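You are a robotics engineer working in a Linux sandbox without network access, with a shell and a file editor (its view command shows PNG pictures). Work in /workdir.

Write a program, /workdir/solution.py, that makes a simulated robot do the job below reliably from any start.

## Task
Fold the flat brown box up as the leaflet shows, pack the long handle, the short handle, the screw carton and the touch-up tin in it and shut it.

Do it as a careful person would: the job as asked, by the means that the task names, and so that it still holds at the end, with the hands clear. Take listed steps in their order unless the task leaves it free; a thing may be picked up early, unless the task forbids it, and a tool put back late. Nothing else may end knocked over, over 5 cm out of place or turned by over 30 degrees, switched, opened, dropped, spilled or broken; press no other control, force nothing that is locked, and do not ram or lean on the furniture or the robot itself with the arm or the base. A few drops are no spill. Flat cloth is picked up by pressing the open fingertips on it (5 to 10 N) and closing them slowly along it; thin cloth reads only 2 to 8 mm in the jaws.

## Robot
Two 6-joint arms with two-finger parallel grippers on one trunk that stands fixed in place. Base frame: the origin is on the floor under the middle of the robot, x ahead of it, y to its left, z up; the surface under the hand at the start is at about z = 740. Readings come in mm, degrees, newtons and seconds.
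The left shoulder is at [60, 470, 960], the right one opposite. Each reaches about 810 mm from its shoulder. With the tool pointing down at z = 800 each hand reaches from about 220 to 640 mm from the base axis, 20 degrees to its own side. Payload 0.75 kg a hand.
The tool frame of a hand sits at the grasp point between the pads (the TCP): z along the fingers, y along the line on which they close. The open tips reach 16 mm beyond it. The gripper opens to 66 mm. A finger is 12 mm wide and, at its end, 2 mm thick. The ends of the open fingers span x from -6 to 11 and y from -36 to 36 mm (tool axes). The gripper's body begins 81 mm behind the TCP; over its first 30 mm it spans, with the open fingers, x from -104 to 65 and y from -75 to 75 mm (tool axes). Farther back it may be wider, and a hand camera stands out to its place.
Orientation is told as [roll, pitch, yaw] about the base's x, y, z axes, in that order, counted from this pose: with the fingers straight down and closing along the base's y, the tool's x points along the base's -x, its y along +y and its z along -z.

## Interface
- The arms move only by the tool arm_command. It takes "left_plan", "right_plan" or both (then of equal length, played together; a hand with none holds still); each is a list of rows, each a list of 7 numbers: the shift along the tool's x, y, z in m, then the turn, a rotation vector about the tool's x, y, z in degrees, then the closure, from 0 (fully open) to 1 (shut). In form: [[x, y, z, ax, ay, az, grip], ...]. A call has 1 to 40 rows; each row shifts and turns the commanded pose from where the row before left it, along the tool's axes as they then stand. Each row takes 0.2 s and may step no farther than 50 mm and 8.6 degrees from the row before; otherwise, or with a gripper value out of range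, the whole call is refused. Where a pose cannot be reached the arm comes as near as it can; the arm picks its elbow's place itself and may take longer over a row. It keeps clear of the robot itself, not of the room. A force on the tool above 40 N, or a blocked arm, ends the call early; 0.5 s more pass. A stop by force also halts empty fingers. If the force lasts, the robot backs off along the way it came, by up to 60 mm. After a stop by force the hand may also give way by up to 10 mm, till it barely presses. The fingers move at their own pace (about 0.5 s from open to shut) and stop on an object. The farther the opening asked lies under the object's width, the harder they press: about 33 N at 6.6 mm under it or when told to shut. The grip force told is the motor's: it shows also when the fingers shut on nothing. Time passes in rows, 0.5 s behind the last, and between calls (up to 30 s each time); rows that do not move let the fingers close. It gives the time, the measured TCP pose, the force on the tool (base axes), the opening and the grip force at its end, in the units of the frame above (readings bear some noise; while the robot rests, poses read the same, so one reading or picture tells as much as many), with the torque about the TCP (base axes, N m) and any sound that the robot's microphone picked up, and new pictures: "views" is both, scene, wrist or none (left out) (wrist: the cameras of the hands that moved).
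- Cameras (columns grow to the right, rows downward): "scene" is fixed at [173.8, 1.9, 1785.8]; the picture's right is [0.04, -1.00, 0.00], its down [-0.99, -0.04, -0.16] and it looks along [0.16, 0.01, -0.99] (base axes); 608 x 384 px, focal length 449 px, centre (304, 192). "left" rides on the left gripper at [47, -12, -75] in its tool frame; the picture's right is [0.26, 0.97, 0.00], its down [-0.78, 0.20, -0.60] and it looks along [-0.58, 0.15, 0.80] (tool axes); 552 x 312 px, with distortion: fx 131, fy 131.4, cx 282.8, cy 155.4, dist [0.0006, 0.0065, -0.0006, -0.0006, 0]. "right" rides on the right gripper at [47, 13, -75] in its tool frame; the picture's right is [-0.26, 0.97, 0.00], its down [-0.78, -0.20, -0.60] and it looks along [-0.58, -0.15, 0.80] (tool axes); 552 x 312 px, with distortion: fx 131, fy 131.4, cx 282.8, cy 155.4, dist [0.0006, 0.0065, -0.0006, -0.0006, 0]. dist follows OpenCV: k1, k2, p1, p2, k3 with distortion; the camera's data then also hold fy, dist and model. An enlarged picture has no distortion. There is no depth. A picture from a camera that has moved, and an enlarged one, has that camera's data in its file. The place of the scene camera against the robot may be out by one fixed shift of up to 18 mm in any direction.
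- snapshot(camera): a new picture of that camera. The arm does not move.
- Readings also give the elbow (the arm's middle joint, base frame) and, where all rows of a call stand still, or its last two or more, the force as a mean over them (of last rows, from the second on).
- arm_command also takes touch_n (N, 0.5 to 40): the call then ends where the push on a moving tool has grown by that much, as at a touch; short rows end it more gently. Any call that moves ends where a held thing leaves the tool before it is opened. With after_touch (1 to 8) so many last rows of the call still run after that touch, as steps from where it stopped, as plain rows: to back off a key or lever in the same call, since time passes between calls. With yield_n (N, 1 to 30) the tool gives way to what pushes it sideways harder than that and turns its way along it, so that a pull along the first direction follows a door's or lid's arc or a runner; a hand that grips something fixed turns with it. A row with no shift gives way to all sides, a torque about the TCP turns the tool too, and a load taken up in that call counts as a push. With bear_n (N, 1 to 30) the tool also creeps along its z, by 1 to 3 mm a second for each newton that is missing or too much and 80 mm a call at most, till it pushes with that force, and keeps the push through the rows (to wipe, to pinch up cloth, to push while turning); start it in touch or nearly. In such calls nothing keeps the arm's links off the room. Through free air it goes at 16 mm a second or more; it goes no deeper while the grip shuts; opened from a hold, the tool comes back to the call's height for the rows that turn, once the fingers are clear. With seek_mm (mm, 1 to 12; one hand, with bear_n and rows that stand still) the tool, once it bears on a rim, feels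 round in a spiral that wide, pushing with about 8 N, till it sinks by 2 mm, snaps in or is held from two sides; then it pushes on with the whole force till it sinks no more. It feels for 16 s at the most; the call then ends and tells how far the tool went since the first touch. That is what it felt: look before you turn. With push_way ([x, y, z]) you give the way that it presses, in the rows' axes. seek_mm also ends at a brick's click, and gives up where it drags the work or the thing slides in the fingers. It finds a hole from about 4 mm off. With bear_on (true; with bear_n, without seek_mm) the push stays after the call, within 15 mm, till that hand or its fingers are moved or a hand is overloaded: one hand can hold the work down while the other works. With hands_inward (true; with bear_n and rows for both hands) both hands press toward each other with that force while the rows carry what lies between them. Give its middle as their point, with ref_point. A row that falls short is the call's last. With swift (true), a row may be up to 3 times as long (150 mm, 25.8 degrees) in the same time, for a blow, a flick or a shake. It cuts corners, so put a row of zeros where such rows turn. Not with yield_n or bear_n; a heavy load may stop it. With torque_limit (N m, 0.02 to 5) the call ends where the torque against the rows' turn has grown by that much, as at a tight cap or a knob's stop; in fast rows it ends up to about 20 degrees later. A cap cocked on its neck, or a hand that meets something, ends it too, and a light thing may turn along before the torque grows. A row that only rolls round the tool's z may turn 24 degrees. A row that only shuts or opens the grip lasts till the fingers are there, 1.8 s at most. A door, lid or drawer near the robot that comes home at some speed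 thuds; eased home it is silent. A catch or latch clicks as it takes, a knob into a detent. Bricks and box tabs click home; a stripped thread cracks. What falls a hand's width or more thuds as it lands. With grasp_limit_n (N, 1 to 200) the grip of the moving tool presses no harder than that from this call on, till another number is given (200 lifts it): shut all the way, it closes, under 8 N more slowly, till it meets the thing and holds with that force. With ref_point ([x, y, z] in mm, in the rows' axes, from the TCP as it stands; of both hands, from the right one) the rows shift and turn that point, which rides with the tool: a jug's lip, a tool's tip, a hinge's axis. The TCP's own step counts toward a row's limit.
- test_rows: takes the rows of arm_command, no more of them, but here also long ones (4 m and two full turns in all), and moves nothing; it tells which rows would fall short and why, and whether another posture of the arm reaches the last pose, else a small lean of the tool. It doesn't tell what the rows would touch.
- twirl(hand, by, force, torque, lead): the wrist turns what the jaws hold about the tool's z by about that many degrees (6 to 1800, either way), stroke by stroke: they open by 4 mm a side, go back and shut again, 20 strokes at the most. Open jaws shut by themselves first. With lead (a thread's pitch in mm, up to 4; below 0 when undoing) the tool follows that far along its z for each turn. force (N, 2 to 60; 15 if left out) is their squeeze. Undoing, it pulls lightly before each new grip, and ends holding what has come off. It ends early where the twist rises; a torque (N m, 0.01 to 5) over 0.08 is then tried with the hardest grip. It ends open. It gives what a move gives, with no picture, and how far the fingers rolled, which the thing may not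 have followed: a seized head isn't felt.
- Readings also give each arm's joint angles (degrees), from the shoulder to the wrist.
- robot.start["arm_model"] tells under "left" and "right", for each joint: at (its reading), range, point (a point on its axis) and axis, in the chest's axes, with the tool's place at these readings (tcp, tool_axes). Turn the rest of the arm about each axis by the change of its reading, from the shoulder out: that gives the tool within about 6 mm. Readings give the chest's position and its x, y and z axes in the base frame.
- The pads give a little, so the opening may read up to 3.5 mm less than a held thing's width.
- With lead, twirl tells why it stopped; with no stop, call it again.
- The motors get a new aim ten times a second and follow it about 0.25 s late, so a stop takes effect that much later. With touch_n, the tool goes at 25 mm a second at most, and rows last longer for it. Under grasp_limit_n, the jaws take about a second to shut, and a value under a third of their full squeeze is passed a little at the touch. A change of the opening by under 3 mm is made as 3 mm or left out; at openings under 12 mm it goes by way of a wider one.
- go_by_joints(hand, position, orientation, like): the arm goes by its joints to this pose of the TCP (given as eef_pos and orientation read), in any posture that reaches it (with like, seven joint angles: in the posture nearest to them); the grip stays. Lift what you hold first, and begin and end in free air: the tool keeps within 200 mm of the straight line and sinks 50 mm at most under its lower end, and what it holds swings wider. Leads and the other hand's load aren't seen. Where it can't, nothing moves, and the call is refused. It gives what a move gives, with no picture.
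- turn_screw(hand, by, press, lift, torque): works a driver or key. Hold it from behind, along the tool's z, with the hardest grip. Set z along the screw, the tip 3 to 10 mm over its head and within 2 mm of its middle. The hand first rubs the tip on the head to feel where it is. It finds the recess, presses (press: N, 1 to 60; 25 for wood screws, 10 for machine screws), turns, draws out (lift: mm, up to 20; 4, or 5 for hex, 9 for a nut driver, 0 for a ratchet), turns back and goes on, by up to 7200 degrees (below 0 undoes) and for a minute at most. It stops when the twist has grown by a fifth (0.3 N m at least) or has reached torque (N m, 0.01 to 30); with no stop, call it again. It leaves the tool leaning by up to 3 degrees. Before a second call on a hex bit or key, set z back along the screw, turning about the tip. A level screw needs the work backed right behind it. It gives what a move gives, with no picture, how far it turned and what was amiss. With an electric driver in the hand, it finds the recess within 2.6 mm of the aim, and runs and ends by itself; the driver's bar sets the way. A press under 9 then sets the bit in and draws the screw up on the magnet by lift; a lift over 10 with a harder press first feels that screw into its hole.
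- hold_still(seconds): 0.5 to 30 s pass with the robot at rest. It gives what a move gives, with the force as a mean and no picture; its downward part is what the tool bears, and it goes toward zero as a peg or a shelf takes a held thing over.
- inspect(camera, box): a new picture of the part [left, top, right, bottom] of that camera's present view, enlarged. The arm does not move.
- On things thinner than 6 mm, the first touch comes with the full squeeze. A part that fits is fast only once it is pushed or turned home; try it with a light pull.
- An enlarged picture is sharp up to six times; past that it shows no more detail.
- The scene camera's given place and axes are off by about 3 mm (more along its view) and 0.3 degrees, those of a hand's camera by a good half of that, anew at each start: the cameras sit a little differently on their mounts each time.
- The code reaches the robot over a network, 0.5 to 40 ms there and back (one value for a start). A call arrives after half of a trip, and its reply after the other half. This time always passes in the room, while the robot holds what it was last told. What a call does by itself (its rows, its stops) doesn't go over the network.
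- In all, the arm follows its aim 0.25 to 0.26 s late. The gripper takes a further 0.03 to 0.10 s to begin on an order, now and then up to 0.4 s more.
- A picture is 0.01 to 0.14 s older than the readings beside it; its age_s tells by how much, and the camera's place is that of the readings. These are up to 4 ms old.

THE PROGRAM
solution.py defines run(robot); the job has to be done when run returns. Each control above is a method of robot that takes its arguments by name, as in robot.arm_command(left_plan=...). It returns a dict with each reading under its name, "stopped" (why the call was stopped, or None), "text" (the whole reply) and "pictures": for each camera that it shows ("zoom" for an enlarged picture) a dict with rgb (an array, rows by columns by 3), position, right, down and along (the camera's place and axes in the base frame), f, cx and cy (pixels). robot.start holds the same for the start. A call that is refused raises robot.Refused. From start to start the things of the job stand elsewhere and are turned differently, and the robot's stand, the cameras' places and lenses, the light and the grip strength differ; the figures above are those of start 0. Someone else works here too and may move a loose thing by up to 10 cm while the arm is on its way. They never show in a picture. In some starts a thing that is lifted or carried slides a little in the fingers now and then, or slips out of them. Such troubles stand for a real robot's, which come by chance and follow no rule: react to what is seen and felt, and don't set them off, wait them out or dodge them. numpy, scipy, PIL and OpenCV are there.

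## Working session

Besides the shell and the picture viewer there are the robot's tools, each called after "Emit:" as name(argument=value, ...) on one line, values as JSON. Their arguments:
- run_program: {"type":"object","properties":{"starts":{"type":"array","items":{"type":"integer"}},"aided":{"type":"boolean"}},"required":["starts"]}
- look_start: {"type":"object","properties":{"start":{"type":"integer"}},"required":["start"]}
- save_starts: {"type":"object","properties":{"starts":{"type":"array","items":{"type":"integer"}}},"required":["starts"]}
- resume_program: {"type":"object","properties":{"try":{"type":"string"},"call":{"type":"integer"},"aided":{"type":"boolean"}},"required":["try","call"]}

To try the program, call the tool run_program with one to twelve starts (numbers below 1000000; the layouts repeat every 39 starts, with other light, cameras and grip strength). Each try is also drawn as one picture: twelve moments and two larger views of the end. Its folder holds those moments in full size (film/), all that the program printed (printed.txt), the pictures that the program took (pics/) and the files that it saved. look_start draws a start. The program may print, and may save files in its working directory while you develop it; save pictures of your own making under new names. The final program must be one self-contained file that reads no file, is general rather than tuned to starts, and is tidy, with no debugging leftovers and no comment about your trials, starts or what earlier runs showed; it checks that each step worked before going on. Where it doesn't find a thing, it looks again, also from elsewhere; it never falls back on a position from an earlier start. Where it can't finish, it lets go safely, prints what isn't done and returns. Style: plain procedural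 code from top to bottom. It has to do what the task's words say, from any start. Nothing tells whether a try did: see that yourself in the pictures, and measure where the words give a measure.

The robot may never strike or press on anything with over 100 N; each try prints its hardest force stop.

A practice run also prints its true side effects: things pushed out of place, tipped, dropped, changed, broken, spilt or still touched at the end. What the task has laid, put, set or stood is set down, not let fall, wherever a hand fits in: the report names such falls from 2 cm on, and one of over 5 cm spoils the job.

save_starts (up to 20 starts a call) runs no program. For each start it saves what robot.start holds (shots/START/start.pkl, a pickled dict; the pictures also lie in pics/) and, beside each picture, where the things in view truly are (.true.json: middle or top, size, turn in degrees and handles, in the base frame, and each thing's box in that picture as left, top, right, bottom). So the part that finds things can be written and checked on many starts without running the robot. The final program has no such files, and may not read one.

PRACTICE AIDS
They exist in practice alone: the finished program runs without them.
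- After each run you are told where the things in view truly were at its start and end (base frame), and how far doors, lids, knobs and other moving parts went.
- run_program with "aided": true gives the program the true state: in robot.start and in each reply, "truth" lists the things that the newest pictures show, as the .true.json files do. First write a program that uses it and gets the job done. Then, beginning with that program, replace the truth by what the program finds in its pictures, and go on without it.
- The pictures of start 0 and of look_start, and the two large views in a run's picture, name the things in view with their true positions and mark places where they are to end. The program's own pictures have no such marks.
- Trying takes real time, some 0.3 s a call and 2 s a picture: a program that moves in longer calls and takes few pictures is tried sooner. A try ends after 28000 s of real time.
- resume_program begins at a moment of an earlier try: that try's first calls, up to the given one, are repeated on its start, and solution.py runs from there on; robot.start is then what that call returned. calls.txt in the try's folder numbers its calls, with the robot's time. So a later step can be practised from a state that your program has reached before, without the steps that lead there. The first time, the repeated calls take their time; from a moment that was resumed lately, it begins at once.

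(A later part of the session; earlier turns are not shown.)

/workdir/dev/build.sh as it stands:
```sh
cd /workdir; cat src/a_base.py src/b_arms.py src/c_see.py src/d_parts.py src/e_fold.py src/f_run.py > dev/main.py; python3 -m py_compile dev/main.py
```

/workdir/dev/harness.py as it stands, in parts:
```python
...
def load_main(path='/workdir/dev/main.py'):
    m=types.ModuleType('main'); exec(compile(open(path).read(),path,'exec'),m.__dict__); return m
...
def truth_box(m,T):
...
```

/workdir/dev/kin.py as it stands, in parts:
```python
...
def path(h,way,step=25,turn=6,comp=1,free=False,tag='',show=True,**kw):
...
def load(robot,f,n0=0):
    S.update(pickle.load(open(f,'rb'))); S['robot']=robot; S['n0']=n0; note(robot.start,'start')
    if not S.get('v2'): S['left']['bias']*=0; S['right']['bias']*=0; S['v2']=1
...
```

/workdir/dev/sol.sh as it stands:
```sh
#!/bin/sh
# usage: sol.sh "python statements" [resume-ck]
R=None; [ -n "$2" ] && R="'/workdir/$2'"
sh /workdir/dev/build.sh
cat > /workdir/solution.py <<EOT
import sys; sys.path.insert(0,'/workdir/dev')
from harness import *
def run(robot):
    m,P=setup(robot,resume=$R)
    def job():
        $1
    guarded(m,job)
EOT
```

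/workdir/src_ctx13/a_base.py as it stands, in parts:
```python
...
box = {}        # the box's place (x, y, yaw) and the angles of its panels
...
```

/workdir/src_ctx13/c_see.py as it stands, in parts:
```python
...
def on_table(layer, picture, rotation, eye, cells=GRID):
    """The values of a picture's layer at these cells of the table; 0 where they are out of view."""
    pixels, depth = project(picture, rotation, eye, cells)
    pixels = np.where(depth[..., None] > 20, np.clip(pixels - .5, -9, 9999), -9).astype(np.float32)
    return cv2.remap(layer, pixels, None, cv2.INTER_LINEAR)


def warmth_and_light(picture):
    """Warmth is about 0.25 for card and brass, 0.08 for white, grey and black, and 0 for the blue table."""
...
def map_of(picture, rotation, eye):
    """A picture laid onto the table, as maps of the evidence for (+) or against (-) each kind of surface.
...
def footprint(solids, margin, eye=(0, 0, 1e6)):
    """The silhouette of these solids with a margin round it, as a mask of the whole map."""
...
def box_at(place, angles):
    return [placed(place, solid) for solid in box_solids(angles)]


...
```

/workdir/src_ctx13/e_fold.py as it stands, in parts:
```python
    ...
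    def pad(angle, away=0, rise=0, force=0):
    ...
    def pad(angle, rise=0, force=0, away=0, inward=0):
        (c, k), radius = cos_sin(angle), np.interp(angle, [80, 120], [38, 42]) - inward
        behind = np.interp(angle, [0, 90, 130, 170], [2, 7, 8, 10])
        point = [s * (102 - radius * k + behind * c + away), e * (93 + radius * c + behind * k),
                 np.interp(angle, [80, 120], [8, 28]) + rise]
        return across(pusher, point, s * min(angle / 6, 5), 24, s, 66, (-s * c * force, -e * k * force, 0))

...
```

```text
truly, at the start (base frame, mm): flat brown box middle [407.0, 173.0, 741.0], turned 22.0 degrees; long handle middle [417.0, -127.0, 748.0], turned 146.0 degrees; flat brown box inside top [407.0, 175.0, 743.0], turned 22.0 degrees; short handle middle [409.0, -273.0, 748.0], turned 8.0 degrees; screw carton middle [264.0, -201.0, 750.0], turned 20.0 degrees; touch-up tin middle [541.0, -144.0, 751.0], turned 104.0 degrees; flat brown box left front ear middle [335.0, 17.0, 741.0], turned to -0.0 degrees (shut 90.0, open 0.0); flat brown box left side middle [291.0, 126.0, 741.0], turned to 0.0 degrees (shut 90.0, open 0.0); flat brown box inner wall middle [471.0, 16.0, 741.0], turned to 0.0 degrees (shut 90.0, open 0.0); flat brown box wall top middle [461.0, 41.0, 741.0], turned to -0.0 degrees (shut 90.0, open 0.0); flat brown box left back ear middle [248.0, 233.0, 741.0], turned to 0.0 degrees (shut 90.0, open 0.0); flat brown box front wall middle [451.0, 66.0, 741.0], turned to -0.0 degrees (shut 90.0, open 0.0); flat brown box back wall middle [364.0, 281.0, 741.0], turned to -0.0 degrees (shut 90.0, open 0.0); flat brown box left lid wing middle [214.0, 343.0, 741.0], turned to 0.0 degrees (shut 90.0, open 0.0); flat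 brown box right side middle [524.0, 221.0, 741.0], turned to 0.0 degrees (shut 90.0, open 0.0); flat brown box right front ear middle [568.0, 112.0, 741.0], turned to -0.0 degrees (shut 90.0, open 0.0)
truly, at the end (base frame, mm): flat brown box middle [414.0, -64.0, 741.0], turned -2.0 degrees; flat brown box inside top [414.0, -62.0, 743.0], turned -2.0 degrees; flat brown box wall top middle [410.0, -152.0, 790.0], turned to 82.6 degrees (shut 90.0, open 0.0); flat brown box front wall middle [410.0, -155.0, 766.0], turned to 89.5 degrees (shut 90.0, open 0.0); flat brown box inner wall middle [411.0, -148.0, 767.0], turned to 96.5 degrees (shut 90.0, open 0.0); flat brown box lid flap middle [411.0, -144.0, 768.0], turned to 87.3 degrees (shut 90.0, open 0.0); flat brown box lid middle [414.0, -57.0, 789.0], turned to 92.5 degrees (shut 90.0, open 0.0); flat brown box right lid wing middle [508.0, -64.0, 770.0], turned to 97.8 degrees (shut 90.0, open 0.0); flat brown box right side middle [515.0, -67.0, 766.0], turned to 89.6 degrees (shut 90.0, open 0.0); flat brown box left lid wing middle [318.0, -57.0, 770.0], turned to 93.1 degrees (shut 90.0, open 0.0); flat brown box left side middle [313.0, -60.0, 766.0], turned to 91.5 degrees (shut 90.0, open 0.0); flat brown box back wall middle [417.0, 29.0, 766.0], turned to 88.0 degrees (shut 90.0, open 0.0); flat brown box left back ear middle [343.0, 24.0, 765.0], turned to 95.8 degrees (shut 90.0, open 0.0); flat brown box right back ear middle [491.0, 20.0, 766.0], turned to 94.3 degrees (shut 90.0, open 0.0); packed carton middle [765.0, -352.0, 890.0], turned -95.0 degrees; leaflet middle [702.0, 85.0, 873.0], turned -86.0 degrees
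truly, parts that move: flat brown box left front ear turns from 90 (shut) to 0 (open) degrees: -0 at the start, -26.1 to 156.3 on the way, 89.6 at the end; flat brown box left side turns from 90 (shut) to 0 (open) degrees: 0 at the start, 0 to 147.8 on the way, 91.5 at the end; flat brown box inner wall turns from 90 (shut) to 0 (open) degrees: 0 at the start, 0 to 110.9 on the way, 96.5 at the end; flat brown box wall top turns from 90 (shut) to 0 (open) degrees: -0 at the start, -0 to 86.2 on the way, 82.6 at the end; flat brown box left back ear turns from 90 (shut) to 0 (open) degrees: 0 at the start, -26.4 to 172 on the way, 95.8 at the end; flat brown box front wall turns from 90 (shut) to 0 (open) degrees: -0 at the start, -0 to 90.6 on the way, 89.5 at the end; flat brown box back wall turns from 90 (shut) to 0 (open) degrees: -0 at the start, -0.6 to 90.7 on the way, 88 at the end; flat brown box left lid wing turns from 90 (shut) to 0 (open) degrees: 0 at the start, 0 to 172 on the way, 93.1 at the end
The box is folded, packed and shut.

start 220: the program ran to its end; ended at 1070 s after 445 calls; force stops 0; side effects: none; picture: runs/095_start220/film.png
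truly, at the start (base frame, mm): flat brown box middle [417.0, 227.0, 741.0], turned -16.0 degrees; long handle middle [321.0, -147.0, 748.0], turned 75.0 degrees; flat brown box inside top [417.0, 228.0, 743.0], turned -16.0 degrees; short handle middle [445.0, -88.0, 748.0], turned -141.0 degrees; screw carton middle [577.0, -134.0, 750.0], turned -175.0 degrees; touch-up tin middle [428.0, -287.0, 751.0], turned 18.0 degrees; flat brown box front wall middle [385.0, 115.0, 741.0], turned to -0.0 degrees (shut 90.0, open 0.0); flat brown box left side middle [296.0, 261.0, 741.0], turned to 0.0 degrees (shut 90.0, open 0.0); flat brown box wall top middle [378.0, 89.0, 741.0], turned to -0.0 degrees (shut 90.0, open 0.0); flat brown box left front ear middle [264.0, 148.0, 741.0], turned to -0.0 degrees (shut 90.0, open 0.0); flat brown box inner wall middle [371.0, 63.0, 741.0], turned to 0.0 degrees (shut 90.0, open 0.0); flat brown box back wall middle [448.0, 338.0, 741.0], turned to -0.0 degrees (shut 90.0, open 0.0); flat brown box right side middle [538.0, 193.0, 741.0], turned to 0.0 degrees (shut 90.0, open 0.0); flat brown box right front ear middle [506.0, 80.0, 741.0], turned to -0.0 degrees (shut 90.0, open 0.0); flat brown box left back ear middle [327.0, 372.0, 741.0], turned to 0.0 degrees (shut 90.0, open 0.0); flat brown box right back ear middle [569.0, 304.0, 741.0], turned to 0.0 degrees (shut 90.0, open 0.0)
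truly, at the end (base frame, mm): flat brown box middle [408.0, -62.0, 741.0], turned -2.0 degrees; flat brown box inside top [408.0, -60.0, 743.0], turned -2.0 degrees; flat brown box wall top middle [405.0, -151.0, 790.0], turned to 86.3 degrees (shut 90.0, open 0.0); flat brown box front wall middle [405.0, -154.0, 766.0], turned to 89.4 degrees (shut 90.0, open 0.0); flat brown box inner wall middle [405.0, -147.0, 766.0], turned to 92.8 degrees (shut 90.0, open 0.0); flat brown box lid flap middle [405.0, -143.0, 767.0], turned to 87.0 degrees (shut 90.0, open 0.0); flat brown box lid middle [409.0, -56.0, 788.0], turned to 92.9 degrees (shut 90.0, open 0.0); flat brown box right lid wing middle [503.0, -62.0, 770.0], turned to 97.9 degrees (shut 90.0, open 0.0); flat brown box right side middle [510.0, -66.0, 766.0], turned to 90.6 degrees (shut 90.0, open 0.0); flat brown box left lid wing middle [313.0, -55.0, 769.0], turned to 93.0 degrees (shut 90.0, open 0.0); flat brown box left side middle [308.0, -58.0, 766.0], turned to 91.5 degrees (shut 90.0, open 0.0); flat brown box back wall middle [412.0, 30.0, 766.0], turned to 88.0 degrees (shut 90.0, open 0.0); flat brown box left back ear middle [338.0, 26.0, 765.0], turned to 95.9 degrees (shut 90.0, open 0.0); flat brown box right back ear middle [486.0, 21.0, 765.0], turned to 95.1 degrees (shut 90.0, open 0.0); leaflet middle [756.0, 146.0, 873.0], turned -83.0 degrees; packed carton middle [815.0, -302.0, 890.0], turned -95.0 degrees
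truly, parts that move: flat brown box front wall turns from 90 (shut) to 0 (open) degrees: -0 at the start, -0 to 90.6 on the way, 89.4 at the end; flat brown box left side turns from 90 (shut) to 0 (open) degrees: 0 at the start, 0 to 146.9 on the way, 91.5 at the end; flat brown box wall top turns from 90 (shut) to 0 (open) degrees: -0 at the start, -0.1 to 97.1 on the way, 86.3 at the end; flat brown box left front ear turns from 90 (shut) to 0 (open) degrees: -0 at the start, -23.8 to 154 on the way, 89.6 at the end; flat brown box inner wall turns from 90 (shut) to 0 (open) degrees: 0 at the start, 0 to 110 on the way, 92.8 at the end; flat brown box back wall turns from 90 (shut) to 0 (open) degrees: -0 at the start, -0.2 to 90.7 on the way, 88 at the end; flat brown box right side turns from 90 (shut) to 0 (open) degrees: 0 at the start, 0 to 145.3 on the way, 90.6 at the end; flat brown box right front ear turns from 90 (shut) to 0 (open) degrees: -0 at the start, -24.5 to 143.9 on the way, 89.6 at the end
The box is folded, packed and shut.
```

```bash
cd /workdir; ls runs/095_start212 runs/095_start212/pics | head -150 | tr '\n' ' '; echo; tail -30 runs/095_start212/calls.txt | cut -c1-200; echo; awk '{print $0}' runs/095_start211/calls.txt | cut -c1-160 | sed -n '300,330p'
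```

```text
runs/095_start212: calls.txt film film.png pics printed.txt solution.py  runs/095_start212/pics: 000_left.json 000_left.png 000_right.json 000_right.png 000_scene.json 000_scene.png 005_zoom.json 005_zoom.png 007_zoom.json 007_zoom.png 008_left.json 008_left.png 010_left.json 010_left.png 011_left.json 011_left.png 013_left.json 013_left.png 014_left.json 014_left.png 015_left.json 015_left.png 017_zoom.json 017_zoom.png 018_left.json 018_left.png 021_right.json 021_right.png 022_right.json 022_right.png 024_right.json 024_right.png 025_right.json 025_right.png 027_right.json 027_right.png 028_right.json 028_right.png 029_zoom.json 029_zoom.png 030_right.json 030_right.png 035_zoom.json 035_zoom.png 036_zoom.json 036_zoom.png 039_zoom.json 039_zoom.png 040_zoom.json 040_zoom.png 042_zoom.json 042_zoom.png 047_zoom.json 047_zoom.png 061_zoom.json 061_zoom.png 072_zoom.json 072_zoom.png 073_zoom.json 073_zoom.png 074_zoom.json 074_zoom.png 081_zoom.json 081_zoom.png 082_zoom.json 082_zoom.png 083_zoom.json 083_zoom.png 086_zoom.json 086_zoom.png 088_zoom.json 088_zoom.png 089_left.json 089_left.png 090_left.json 090_left.png 092_left.json 092_left.png 093_left.json 093_left.png 094_left.json 094_left.png 095_left.json 095_left.png 097_left.json 097_left.png 099_right.json 099_right.png 101_right.json 101_right.png 102_right.json 102_right.png 103_right.json 103_right.png 104_right.json 104_right.png 106_right.json 106_right.png 107_right.json 107_right.png 110_zoom.json 110_zoom.png 111_zoom.json 111_zoom.png 114_zoom.json 114_zoom.png 115_zoom.json 115_zoom.png 116_zoom.json 116_zoom.png 124_zoom.json 124_zoom.png 125_zoom.json 125_zoom.png 126_zoom.json 126_zoom.png 140_zoom.json 140_zoom.png 141_zoom.json 141_zoom.png 142_zoom.json 142_zoom.png 149_zoom.json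 149_zoom.png 150_zoom.json 150_zoom.png 151_zoom.json 151_zoom.png 165_zoom.json 165_zoom.png 166_zoom.json 166_zoom.png 167_zoom.json 167_zoom.png 181_zoom.json 181_zoom.png 182_zoom.json 182_zoom.png 183_zoom.json 183_zoom.png 196_zoom.json 
171 380.9 s inspect
172 381.1 s inspect
173 387.4 s arm_command
174 389.7 s arm_command
175 392.0 s arm_command
176 394.4 s arm_command
177 396.9 s arm_command
178 398.8 s arm_command
179 401.1 s arm_command
180 404.0 s arm_command
181 406.4 s arm_command
182 408.9 s arm_command
183 411.8 s arm_command
184 411.8 s inspect
185 412.1 s inspect
186 412.3 s inspect
187 418.8 s arm_command
188 421.1 s arm_command
189 423.5 s arm_command
190 425.8 s arm_command
191 428.4 s arm_command
192 430.1 s arm_command
193 432.6 s arm_command
194 435.6 s arm_command
195 437.9 s arm_command
196 440.4 s arm_command
197 443.8 s arm_command
198 443.8 s inspect
199 444.0 s inspect
200 444.2 s inspect

300 779.6 s inspect
301 779.8 s inspect
302 782.1 s arm_command
303 782.2 s inspect
304 789.0 s test_rows
305 789.0 s test_rows
306 792.4 s arm_command
307 792.4 s inspect
308 796.6 s arm_command
309 799.1 s arm_command
310 800.2 s arm_command
311 801.5 s arm_command
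312 804.0 s arm_command
313 804.0 s inspect
314 804.3 s inspect
315 808.5 s arm_command
316 808.5 s inspect
317 808.7 s inspect
318 811.7 s arm_command
319 816.0 s arm_command
320 816.0 s inspect
321 816.3 s inspect
322 816.6 s inspect
323 818.3 s test_rows
324 818.3 s test_rows
325 818.4 s test_rows
326 818.4 s test_rows
327 818.4 s test_rows
328 818.4 s test_rows
329 818.4 s test_rows
330 818.4 s test_rows
```

View /workdir/runs/095_start212/film.png

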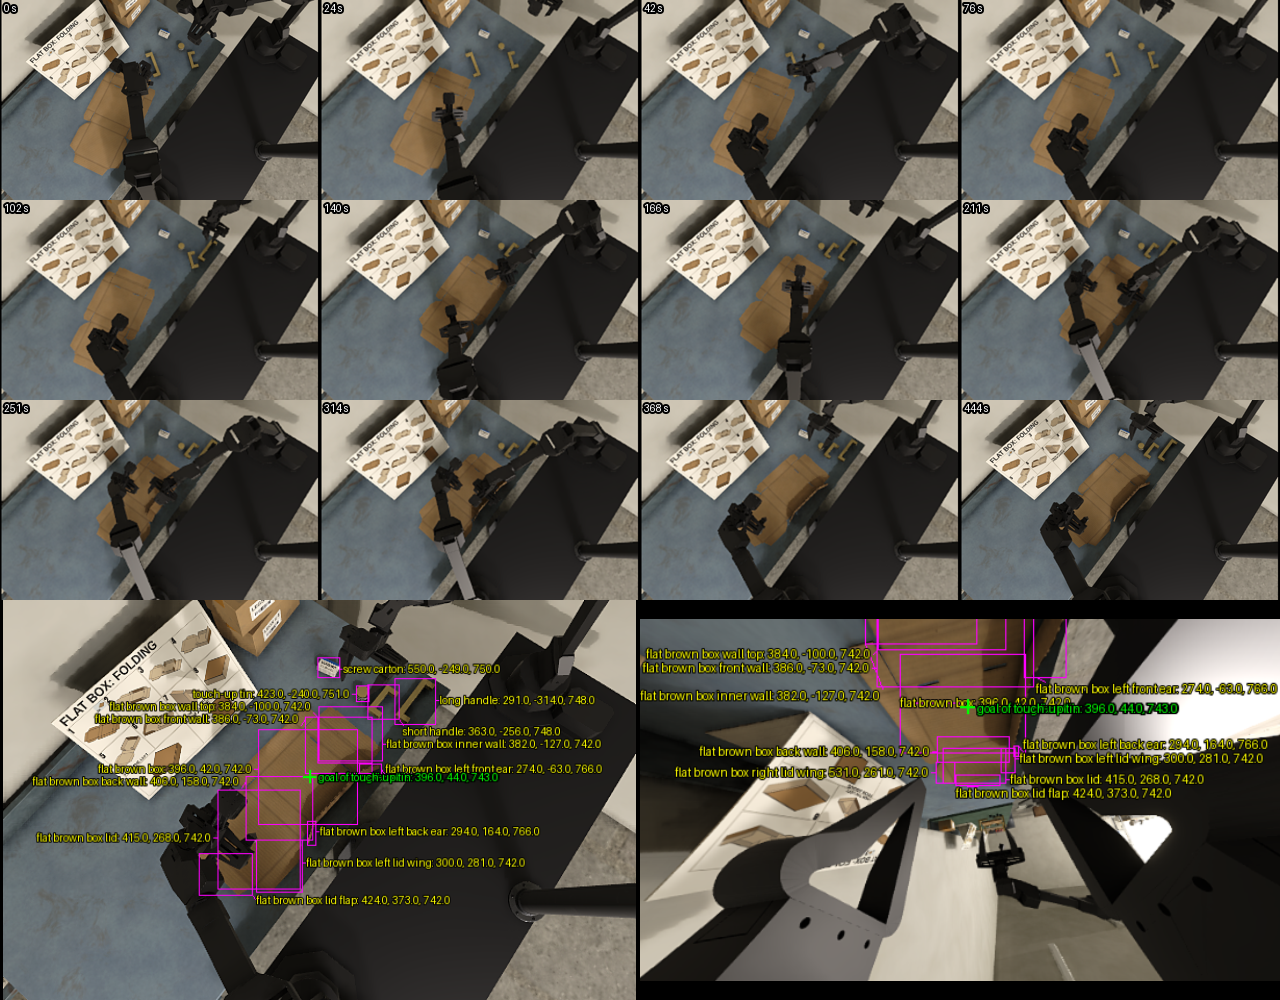

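```bash
cd /workdir; cat dev/harness.py; cat dev/refit.py; cat dev/boxre.py
```

```text
"dev wrapper round main.py: logs, truth comparison, checkpoints"
import sys,pickle,time,copy,traceback,importlib.util,types
import numpy as np
np.set_printoptions(suppress=True,linewidth=200,precision=1)
def load_main(path='/workdir/dev/main.py'):
    m=types.ModuleType('main'); exec(compile(open(path).read(),path,'exec'),m.__dict__); return m
NM={'left side':'near side','right side':'far side','front wall':'front wall','wall top':'wall top','inner wall':'inner wall','back wall':'back wall','lid':'lid','lid flap':'flap','left front ear':'near front ear','right front ear':'far front ear','left back ear':'near back ear','right back ear':'far back ear','left lid wing':'near wing','right lid wing':'far wing'}
SH={'near side':'nS','far side':'fS','front wall':'F','wall top':'T','inner wall':'I','back wall':'B','lid':'L','flap':'P','near front ear':'nfe','far front ear':'ffe','near back ear':'nbe','far back ear':'fbe','near wing':'nW','far wing':'fW'}
PIV={'near side':(-101.5,0),'far side':(101.5,0),'front wall':(0,-91.5),'back wall':(0,91.5),'wall top':(0,-139.5),'inner wall':(0,-145.8),'lid':(0,139.5),'flap':(0,311.7),'near front ear':(-125.35,-88.5),'far front ear':(125.35,-88.5),'near back ear':(-125.35,88.5),'far back ear':(125.35,88.5),'near wing':(-97,225.6),'far wing':(97,225.6)}
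def f(v,n=0): return '['+' '.join(f'{x:.{n}f}' for x in v)+']'
def truth_box(m,T):
    ang=dict.fromkeys(m.PANELS,0.); ang.update({NM[k[15:]]:t['now'] for k,t in T.items() if k[15:] in NM})
    fr={None:(np.eye(3),np.zeros(3))}
    for n,(par,h,ax,_) in m.PANELS.items():
        R=m.rot(*np.multiply(ax,ang[n])); Rp,tp=fr[par]; fr[n]=Rp@R,Rp@(h-R@h)+tp
    A=[];B=[]
    for k,t in T.items():
        if k=='flat brown box': A.append([0,0]);B.append(t['centre'][:2])
        n=NM.get(k[15:])
        if n: R,p=fr[m.PANELS[n][0]]; A.append((R@[*PIV[n],1.5]+p)[:2]);B.append(t['pivot'][:2])
    if len(A)<3: return None,ang
    A=np.array(A,float);B=np.array(B);a=A-A.mean(0);b=B-B.mean(0)
    yaw=np.degrees(np.arctan2((a[:,0]*b[:,1]-a[:,1]*b[:,0]).sum(),(a*b).sum()))
    return np.r_[B.mean(0)-m.rot(z=yaw)[:2,:2]@A.mean(0),yaw],ang
class Proxy:
    def __init__(s,robot,m,start=None,n=0):
        s.r=robot;s.m=m;s.start=start or robot.start;s.Refused=robot.Refused;s.n=n;s.T={};s.fresh={};s.shown={};s.take(robot.start)
    def take(s,r):
        for t in r.get('truth') or []: s.T[t['name']]=t; s.fresh[t['name']]=t
    def __getattr__(s,name):
        def call(**kw):
            if name=='arm_command' and s.__dict__.get('film'): kw.setdefault('views',s.film)
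            s.n+=1; r=getattr(s.r,name)(**kw); s.take(r); m=s.m
            if name=='inspect': s.pic=r['pictures']['zoom']
            if 'left_eef_pos' in r:
                fn=[x.name for x in traceback.extract_stack() if x.filename.endswith('main.py')]
                fn=[x for x in fn if x not in('go','follow','take_front_wall','leave_front_wall','stand_aside')][-1:]; old=m.state.get('reply'); m.state['reply']=r; t=''
                for h in ('left','right'):
                    if 'joints' in m.arms.get(h,{}) :
                        p=m.true_pose(h,m.read_joints(h))[0]
                        t+=f" {h[0].upper() if h+'_plan' in kw else h[0]}{f(m.relative(m.box['place'],p))}e{f(m.lag_of(h))}F{f(r[h+'_ft_force'])}g{r[h+'_finger_gap']:.0f}"+(f"/{r[h+'_grasp_force']:.0f}" if r[h+'_grasp_force']>2 and r[h+'_finger_gap']>1 else '')
                m.state['reply']=old
                ch=' '.join(f"{SH[NM[k[15:]]]}={v['now']:.0f}" for k,v in s.T.items() if k[15:] in NM and abs(v['now']-s.shown.get(k,0))>1.5 and not s.shown.update({k:v['now']}))
                ex=[l[:150] for l in r['text'].split('\n') if l.startswith(('stopped','heard')) or 'out of reach' in l]
                print(('#! ' if any('heard' not in l for l in ex) else '')+str(s.n),*fn,t,ch,*ex)
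            return r
        return call
def setup(robot,resume=None,use_truth=False,out=True):
    m=load_main(); 
    if out: sys.stdout=open('out.txt','w',buffering=1)
    if resume:
        d=pickle.load(open(resume,'rb')); P=Proxy(robot,m,d['start'],d['n']); P.T={**d['T'],**P.T}
        for k in('state','arms','box','parts'): getattr(m,k).update(d[k])
        m.state.update(robot=P,reply=d['state']['reply']); m.state.setdefault('trunk',256); m.state.setdefault('edge',200); m.state.setdefault('balks',0); m.state.setdefault('work','near side')
        m.packed.update(d['packed'] if isinstance(d['packed'],dict) else {n:(*m.PARTS[n]['slot'],180*(n=='long handle')) for n in d['packed']})
        L=m.state.get('leaflet')
        if L is not None and L.ndim==2:
            ys=np.where(L.any(1))[0][40:-40]; k,c=np.polyfit(ys-540,L[ys].argmax(1)+100,1); m.state['leaflet']=np.array([c+k*(ys.mean()-540),ys.mean()-540,-np.degrees(np.arctan(k))])
    else: P=Proxy(robot,m)
    m.P=P; P.data=[]; P.shots=[]
    def save():
        pickle.dump(dict(start=P.start,n=P.n,T=P.T,state={k:v for k,v in m.state.items() if k!='robot'},arms=m.arms,box={k:v for k,v in m.box.items() if k!='views'},parts=m.parts,packed=m.packed),open(f'ck{P.n}.pkl','wb'))
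    m.save=save
    map_of=m.map_of
    def map2(pic,R,eye): P.shots.append((pic,R,eye)); return map_of(pic,R,eye)
    m.map_of=map2
    def record(kind,before,**kw):
        P.data.append(dict(kind=kind,n=P.n,shots=P.shots,T=dict(P.T),before=before,after=copy.deepcopy({k:v for k,v in m.box.items() if k!='views'}),parts=copy.deepcopy(m.parts),**kw)); P.shots=[]
    def wrap(name,after,ck=False):
        fn=getattr(m,name)
        def w(*a,**k):
            P.fresh={}; P.shots=[]; before=copy.deepcopy({k:v for k,v in m.box.items() if k!='views'}); t=time.process_time(); r=None
            try: r=fn(*a,**k); return r
            finally:
                record(name,before,args=a); print(f'# {P.n} {name} {time.process_time()-t:.0f}s',after(a,r))
                if ck: save()
        w.__name__=name; setattr(m,name,w)
    def box_line(a,r):
        tp,ta=truth_box(m,P.fresh); b=m.box; s=f(b['place'],1)
        if tp is not None:
            d=b['place']-tp; s+=' err'+f(d,1)
            if use_truth and 'bias' in m.state: b['place']=tp+m.state['bias']
            else: m.state['bias']=d
        _,ta=truth_box(m,P.T)
        s+=' '+' '.join(f"{SH[k]}{ta[k]:.0f}/{b['angles'][k]:.0f}" for k in SH if k in a or abs(ta[k]-b['angles'][k])>6 or abs(ta[k]-P.shown.get('#'+k,0))>3)
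        P.shown.update({'#'+k:v for k,v in ta.items()})
        if use_truth and P.T: b['angles']=ta
        return s+f" sure {getattr(m,'sure',0):.2f}"
    fit_box=m.fit_box
    def fb(*a,**k):
        r=fit_box(*a,**k); m.sure=r[2]; return r
    m.fit_box=fb
    def part_err(n):
        p=m.parts.get(n); t=P.T.get(n)
        if p is None: return n[:5]+' None'
        if t is None: return n[:5]+f(p)
        per=360 if 'handle' in n else 180
        return n[:5]+f(p[:2])+'err'+f([*(p[:2]-t['centre'][:2]),0 if 'tin' in n else (p[2]-t['yaw']+per/2)%per-per/2])+f"z{t['centre'][2]:.0f}" 
    def cal_line(a,r):
        m.state.pop('bias',None)
        return f"{r} {box_line((),r)} "+' '.join(f(m.arms[h]['offsets'],1) for h in m.arms)+' scene'+f(m.state['scene'][1]-P.start['pictures']['scene']['position'])
    wrap('look_at_box',box_line,True); wrap('find_blank',box_line); wrap('calibrate',cal_line,True)
    def gl(a,r):
        tp,_=truth_box(m,P.fresh); return f(r-m.box['place'],1)+(' err'+f(r-tp,1) if tp is not None else '')+f' sure {m.sure:.2f}'
    wrap('glance_at_box',gl)
    wrap('survey',lambda a,r:' '.join(part_err(n) for n in m.parts if m.packed.get(n) is None)+f" edge{m.state.get('edge')}",True); wrap('look_at_part',lambda a,r:part_err(a[0]))
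    m.print=lambda *a:print('#!',*a)
    m.finish=lambda:pickle.dump(P.data,open('data.pkl','wb'))
    return m,P
def guarded(m,fn):
    try: fn()
    except Exception: print('#! '+traceback.format_exc().replace('\n','\n#! ')[-900:])
    finally: m.finish()
def drops(m,P,vs=None):
    "practice only: let go of each part once on its way over the tray"
    rng=np.random.default_rng(int(abs(P.start['left_eef_pos'][0])*10)); lower=m.lower_into_box; pack=m.pack_part; todo=dict(vs or {})
    if vs is None: todo={n:rng.uniform(-100,-42) for n in m.PARTS}
    def pack2(name,*a): m.cur=name; return pack(name,*a)
    def lower2(grasp,goal):
        if m.cur not in todo: return lower(grasp,goal)
        v=todo.pop(m.cur); u=m.relative(m.box['place'],[*goal[:2],0])[0]
        at=lambda v:(*m.placed(m.box['place'],[u,v,0])[:2],goal[2])
        m.go(right=[m.grasp_point(grasp,at(-175),h,0) for h in (45,82)]+[m.grasp_point(grasp,at(v),79,0)],step=20)
        m.go(right=[m.stay('right',66)]*2,rubbing=True)
        raise m.Trouble(f'TEST DROP at v={v:.0f}')
    m.pack_part=pack2; m.lower_into_box=lower2
"refit.py run call : show the views of a look with the fitted and true outlines"
import sys,pickle; sys.path.insert(0,'/workdir/dev')
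from harness import *
import cv2
m=load_main(); run,n=sys.argv[1],int(sys.argv[2])
D=pickle.load(open(f'/workdir/runs/{run}/data.pkl','rb')); r=[r for r in D if r['n']==n and r['kind']=='look_at_box'][0]
tp,ta=truth_box(m,r['T']); out=[]
for pic,R,eye in r['shots'][-3:]:
    im=pic['rgb'].copy()
    for ang,col in((r['after']['angles'],(255,0,0)),(ta,(0,255,0))):
        for s in m.box_at(r['after']['place'],ang)[1:4]:
            px=m.project(pic,R,eye,s)[0]; cv2.polylines(im,[cv2.convexHull(px.astype(np.int32))],True,col,1)
    out.append(cv2.resize(im,(600,int(600*im.shape[0]/im.shape[1]))))
h=max(o.shape[0] for o in out); cv2.imwrite('/workdir/dev/refit.png',np.hstack([np.pad(o,((0,h-o.shape[0]),(0,0),(0,0))) for o in out])[...,::-1])
print({k:round(v) for k,v in r['after']['angles'].items()},r['parts'])
"replay look_at_box with two versions of main.py"
import sys,glob; sys.path.insert(0,'/workdir/dev')
from harness import *
from multiprocessing import Pool
import cv2
def one(run):
    cv2.setNumThreads(1); out=[]
    M=[load_main(sys.argv[2]),load_main()]
    for d in pickle.load(open(run+'/data.pkl','rb')):
        if d['kind']!='look_at_box': continue
        R=[]
        for m in M:
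            m.box.update(copy.deepcopy(d['before'])); ch=d['args']
            free=[n for n,(p,*_) in m.PANELS.items() if n in ch or m.box['angles'][n]>3 or n.endswith(' ear') and m.box['angles'][p]>30]
            R.append(m.fit_box([m.map_of(*s) for s in d['shots'][:3]],m.box['place'],free,ch))
        (p0,a0,s0),(p1,a1,s1)=R
        da=' '.join(f"{SH[k]}{a0[k]:.0f}>{a1[k]:.0f}" for k in a0 if abs(a0[k]-a1[k])>8)
        if abs(p0-p1).max()>1.5 or da or s1<.85 or s1<s0-.03: out.append(f"{run[-8:]} {d['n']} {f(p1-p0,1)} {s0:.2f}>{s1:.2f} {da}")
    return '\n'.join(out+[run+' done'])
if __name__=='__main__':
    with Pool(4) as p:
        for r in p.imap(one,sorted(glob.glob(sys.argv[1]))): print(r,flush=True)
```

```bash
cd /workdir; sh dev/sol.sh "m.begin(P); m.get_ready(); m.fold_sides()"; sed -n '323,700p' runs/095_start211/calls.txt | awk '{print $4}' | uniq -c | head -20
```

```text
    358 test_rows
      1 arm_command
      1 inspect
      6 arm_command
      2 test_rows
      2 arm_command
      1 inspect
      6 arm_command
      1 inspect
```

Emit:
run_program(starts=[212], aided=true)

```text
start 212: the program ran to its end; ended at 327 s after 143 calls; force stops 0; side effects: none; picture: runs/096_start212/film.png
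truly, at the start (base frame, mm): flat brown box middle [486.0, 228.0, 741.0], turned 14.0 degrees; long handle middle [484.0, -58.0, 748.0], turned 147.0 degrees; flat brown box inside top [485.0, 230.0, 743.0], turned 14.0 degrees; short handle middle [324.0, -216.0, 748.0], turned -40.0 degrees; screw carton middle [550.0, -249.0, 750.0], turned -170.0 degrees; touch-up tin middle [423.0, -240.0, 751.0], turned -53.0 degrees; flat brown box left front ear middle [391.0, 84.0, 741.0], turned to -0.0 degrees (shut 90.0, open 0.0); flat brown box left side middle [363.0, 198.0, 741.0], turned to 0.0 degrees (shut 90.0, open 0.0); flat brown box front wall middle [513.0, 115.0, 741.0], turned to -0.0 degrees (shut 90.0, open 0.0); flat brown box wall top middle [519.0, 89.0, 741.0], turned to -0.0 degrees (shut 90.0, open 0.0); flat brown box inner wall middle [525.0, 63.0, 741.0], turned to 0.0 degrees (shut 90.0, open 0.0); flat brown box left back ear middle [337.0, 311.0, 741.0], turned to 0.0 degrees (shut 90.0, open 0.0); flat brown box back wall middle [459.0, 340.0, 741.0], turned to -0.0 degrees (shut 90.0, open 0.0); flat brown box right front ear middle [635.0, 143.0, 741.0], turned to -0.0 degrees (shut 90.0, open 0.0); flat brown box right side middle [608.0, 257.0, 741.0], turned to 0.0 degrees (shut 90.0, open 0.0); flat brown box right back ear middle [581.0, 369.0, 741.0], turned to 0.0 degrees (shut 90.0, open 0.0)
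truly, at the end (base frame, mm): flat brown box middle [400.0, 48.0, 741.0], turned -2.0 degrees; long handle middle [293.0, -316.0, 748.0], turned 91.0 degrees; flat brown box inside top [400.0, 49.0, 743.0], turned -2.0 degrees; short handle middle [363.0, -255.0, 748.0], turned -91.0 degrees; screw carton middle [550.0, -249.0, 750.0], turned -170.0 degrees; touch-up tin middle [423.0, -240.0, 751.0], turned -53.0 degrees; flat brown box lid middle [406.0, 274.0, 745.0], turned to -1.9 degrees (shut 90.0, open 0.0); flat brown box inner wall middle [395.0, -122.0, 742.0], turned to -0.0 degrees (shut 90.0, open 0.0); flat brown box wall top middle [396.0, -95.0, 742.0], turned to 0.1 degrees (shut 90.0, open 0.0); flat brown box front wall middle [397.0, -68.0, 742.0], turned to 0.1 degrees (shut 90.0, open 0.0); flat brown box left front ear middle [288.0, -66.0, 765.0], turned to -10.2 degrees (shut 90.0, open 0.0); flat brown box right front ear middle [507.0, -72.0, 765.0], turned to -11.3 degrees (shut 90.0, open 0.0); flat brown box left lid wing middle [291.0, 280.0, 746.0], turned to 1.3 degrees (shut 90.0, open 0.0); flat brown box lid flap middle [409.0, 380.0, 747.0], turned to 0.0 degrees (shut 90.0, open 0.0); flat brown box left back ear middle [294.0, 165.0, 765.0], turned to -10.4 degrees (shut 90.0, open 0.0); flat brown box back wall middle [403.0, 163.0, 743.0], turned to 2.8 degrees (shut 90.0, open 0.0)
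truly, parts that move: flat brown box left front ear turns from 90 (shut) to 0 (open) degrees: -0 at the start, -27.6 to -0 on the way, -10.2 at the end; flat brown box left side turns from 90 (shut) to 0 (open) degrees: 0 at the start, 0 to 148.3 on the way, 84.2 at the end; flat brown box front wall turns from 90 (shut) to 0 (open) degrees: -0 at the start, -0 to 3.3 on the way, 0.1 at the end; flat brown box wall top turns from 90 (shut) to 0 (open) degrees: -0 at the start, -0 to 0.1 on the way, 0.1 at the end; flat brown box inner wall turns from 90 (shut) to 0 (open) degrees: 0 at the start, 0 to 0 on the way, -0 at the end; flat brown box left back ear turns from 90 (shut) to 0 (open) degrees: 0 at the start, -27.8 to 0.7 on the way, -10.4 at the end; flat brown box back wall turns from 90 (shut) to 0 (open) degrees: -0 at the start, -0 to 20.8 on the way, 2.8 at the end; flat brown box right front ear turns from 90 (shut) to 0 (open) degrees: -0 at the start, -29.2 to 0.7 on the way, -11.3 at the end
```

```bash
cd /workdir; grep '^#' runs/096_start212/out.txt | cut -c1-220; ls runs/096_start212 | tr '\n' ' '; cat runs/095_start212/pics/196_zoom.json; ls runs/095_start212/pics | tail -8; sed -n '108,170p' runs/095_start212/calls.txt | awk '{printf "%s:%s ", $1, $4}'
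```

```text
# 4 find_blank 3s [479.8 238.2 13.7] err[-5.8 10.1 0.1]  sure 0.99
# 27 calibrate 9s True [487.4 222.8 13.6] err[1.8 -5.3 0.0]  sure 1.00 [-1.8 0.1 0.0 5.5 -0.8 2.0] [0.7 0.7 -0.4 -3.4 0.6 -0.3] scene[14 -14 -13]
# 32 survey 8s long [488 -62]err[4 -4 0]z748 short[327 -222]err[3 -6 0]z748 screw[551 -252]err[1 -3 0]z750 touch[426 -244]err[3 -4 0]z751 edge236
# 36 look_at_part 2s long [488 -64]err[4 -6 0]z748
# 46 look_at_part 2s short[325 -219]err[1 -3 0]z748
# 56 look_at_box 1s [488.4 221.5 13.6] err[2.9 -6.6 0.1]  sure 0.97
# 64 look_at_box 1s [405.8 55.0 3.1] err[2.4 -4.5 0.2]  sure 0.99
# 66 find_blank 2s [405.2 54.5 3.0] err[1.8 -5.0 0.1]  sure 1.00
# 87 calibrate 7s True [403.6 55.5 2.9] err[0.0 -4.0 -0.1]  sure 1.00 [-1.9 -0.3 0.5 5.4 -0.8 1.9] [0.8 0.5 -0.1 -3.4 0.5 -0.1] scene[14 -13 -16]
# 91 look_at_box 1s [403.3 55.2 3.1] err[-0.2 -4.4 0.1]  sure 0.98
# 99 look_at_box 1s [390.0 32.8 0.7] err[-0.2 -3.1 0.1]  sure 0.98
# 107 look_at_box 1s [391.8 33.2 0.2] err[0.1 -4.1 0.1] nS16/16 sure 0.99
# 121 look_at_box 2s [395.2 38.8 -2.0] err[-4.1 -4.0 -0.5] nS84/75 nfe-10/-3 nbe-10/-6 sure 1.00
# 129 look_at_box 2s [393.8 40.8 -1.7] err[-0.4 -4.1 -0.4] nS84/73 fS26/27 B4/0 nfe-10/-3 sure 0.95
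# 143 look_at_box 2s [400.2 43.8 -1.8] err[-1.7 -3.8 -0.0] nS84/76 fS84/77 nfe-10/-4 ffe-11/-8 fbe-11/-4 sure 0.98
calls.txt ck107.pkl ck121.pkl ck129.pkl ck143.pkl ck27.pkl ck32.pkl ck56.pkl ck64.pkl ck87.pkl ck91.pkl ck99.pkl data.pkl film film.png out.txt pics printed.txt solution.py {"position": [162.4, 301.7, 1812.1], "right": [-0.7945, -0.6073, 0.0], "down": [-0.5888, 0.7702, -0.2452], "along": [0.1489, -0.1948, -0.9695], "f": 667.7, "cx": 359.8, "cy": 186.1, "age_s": 0.022}223_zoom.json
223_zoom.png
236_zoom.json
236_zoom.png
237_zoom.json
237_zoom.png
238_zoom.json
238_zoom.png
108:arm_command 109:arm_command 110:arm_command 111:arm_command 112:inspect 113:inspect 114:inspect 115:arm_command 116:arm_command 117:arm_command 118:arm_command 119:arm_command 120:inspect 121:inspect 122:inspect 123:arm_command 124:arm_command 125:arm_command 126:arm_command 127:arm_command 128:arm_command 129:arm_command 130:arm_command 131:arm_command 132:arm_command 133:arm_command 134:inspect 135:inspect 136:inspect 137:arm_command 138:arm_command 139:arm_command 140:arm_command 141:arm_command 142:arm_command 143:arm_command 144:arm_command 145:arm_command 146:arm_command 147:arm_command 148:inspect 149:inspect 150:inspect 151:arm_command 152:arm_command 153:arm_command 154:arm_command 155:arm_command 156:arm_command 157:arm_command 158:arm_command 159:arm_command 160:arm_command 161:arm_command 162:inspect 163:inspect 164:inspect 165:arm_command 166:arm_command 167:arm_command 168:arm_command 169:arm_command 170:inspect 
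```

```bash
cd /workdir; cat > dev/showfit.py <<'EOF'
"showfit.py run call : the views of a look, their card maps, and the fitted (red) and true (green) outlines"
import sys,pickle; sys.path.insert(0,'/workdir/dev')
from harness import *
import cv2
m=load_main(); run,n=sys.argv[1],int(sys.argv[2])
D=pickle.load(open(f'/workdir/runs/{run}/data.pkl','rb')); r=[r for r in D if r['n']==n and r['kind']=='look_at_box'][0]
tp,ta=truth_box(m,r['T']); top=[];low=[]
m.box.update(r['after']); pl=r['after']['place']
for pic,R,eye in r['shots'][-3:]:
    im=pic['rgb'].copy(); top.append(cv2.resize(im,(600,int(600*im.shape[0]/im.shape[1]))))
    v=m.map_of(pic,R,eye); c=v['card']; w=np.clip(c/max(abs(c).max(),1e-6),-1,1)
    im=np.dstack([128+127*w]*3).astype(np.uint8)
    for p,ang,col in ((pl,r['after']['angles'],(255,0,0)),(tp+[0,-4,0] if len(sys.argv)>3 else tp,ta,(0,255,0))):
        mk=m.footprint(m.box_at(p,ang),0,eye).astype(np.uint8)
        cv2.drawContours(im,cv2.findContours(mk,cv2.RETR_LIST,cv2.CHAIN_APPROX_NONE)[0],-1,col,1)
    y=int(pl[1])+540; low.append(im[y-260:y+420,:600])
h=max(o.shape[0] for o in top); cv2.imwrite('/workdir/dev/refit.png',np.vstack([np.hstack([np.pad(o,((0,h-o.shape[0]),(0,0),(0,0))) for o in top]),np.hstack(low)])[...,::-1])
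print({k:round(v) for k,v in r['after']['angles'].items() if v},pl,tp)
EOF
python3 dev/showfit.py 096_start212 121 1
```

```text
{'near side': 75, 'near front ear': -3, 'near back ear': -6} [395.2  38.8  -2. ] [395.1  42.7  -2. ]
```

View /workdir/dev/refit.png

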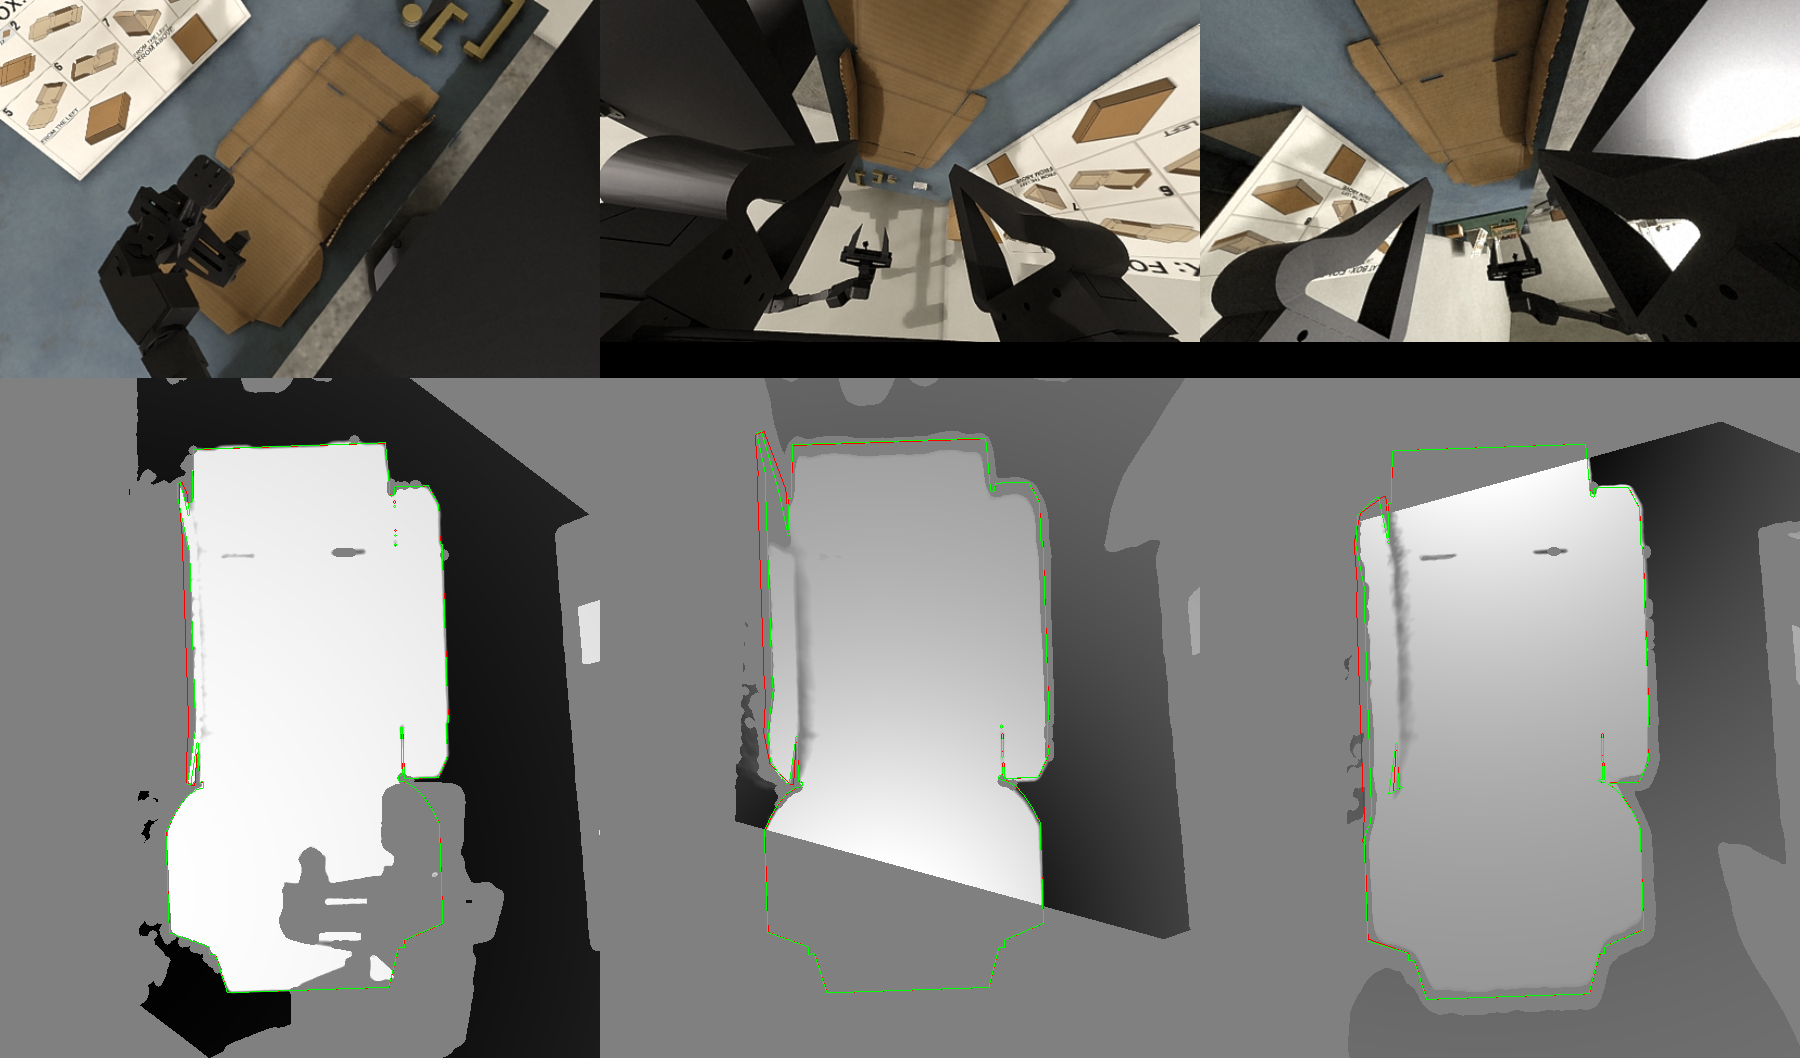

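```bash
cd /workdir; ls runs/*/data.pkl | awk -F/ '{print $2}' | awk -F_ '{print $1}' | sort | uniq -c | tail -14 | tr '\n' ' '; df -h . | tail -1; free -g | head -2
python3 - <<'EOF'
import sys,pickle; sys.path.insert(0,'/workdir/dev')
from harness import *
import cv2
m=load_main()
D=pickle.load(open('runs/096_start212/data.pkl','rb')); r=[r for r in D if r['n']==121 and r['kind']=='look_at_box'][0]
for pic,R,eye in r['shots'][-3:]:
    L=m.on_table(np.dstack(m.warmth_and_light(pic)),pic,R,eye)
    for nm,(x,y) in dict(shadow=(255,40),shadow2=(262,120),lit=(600,40),card=(400,0),arm=(490,260)).items():
        w=L[y+540-5:y+540+5,x-100-5:x-100+5].reshape(-1,2); print(nm,np.round(w.mean(0),3).tolist(),end='; ')
    print()
EOF
```

```text
      1 077       1 078       1 080       1 081       1 082       1 083       1 084       1 085       1 088       1 089       8 092       1 093       6 094       1 096 /dev/vda        252G   11G   71G  13% /
               total        used        free      shared  buff/cache   available
Mem:               3           0           3           0           0           3
shadow [0.07599999755620956, 84.21399688720703]; shadow2 [0.07000000029802322, 92.697998046875]; lit [0.004999999888241291, 297.5]; card [0.25200000405311584, 295.739013671875]; arm [0.2280000001192093, 256.75799560546875]; 
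shadow [0.0560000017285347, 81.802001953125]; shadow2 [0.052000001072883606, 90.31700134277344]; lit [-0.007000000216066837, 282.5419921875]; card [0.2460000067949295, 272.3699951171875]; arm [0.2460000067949295, 284.9859924316406]; 
shadow [0.052000001072883606, 84.31099700927734]; shadow2 [0.05299999937415123, 93.04000091552734]; lit [-0.004000000189989805, 290.7950134277344]; card [0.2540000081062317, 279.0690002441406]; arm [0.26100000739097595, 279.02301025390625]; 
```

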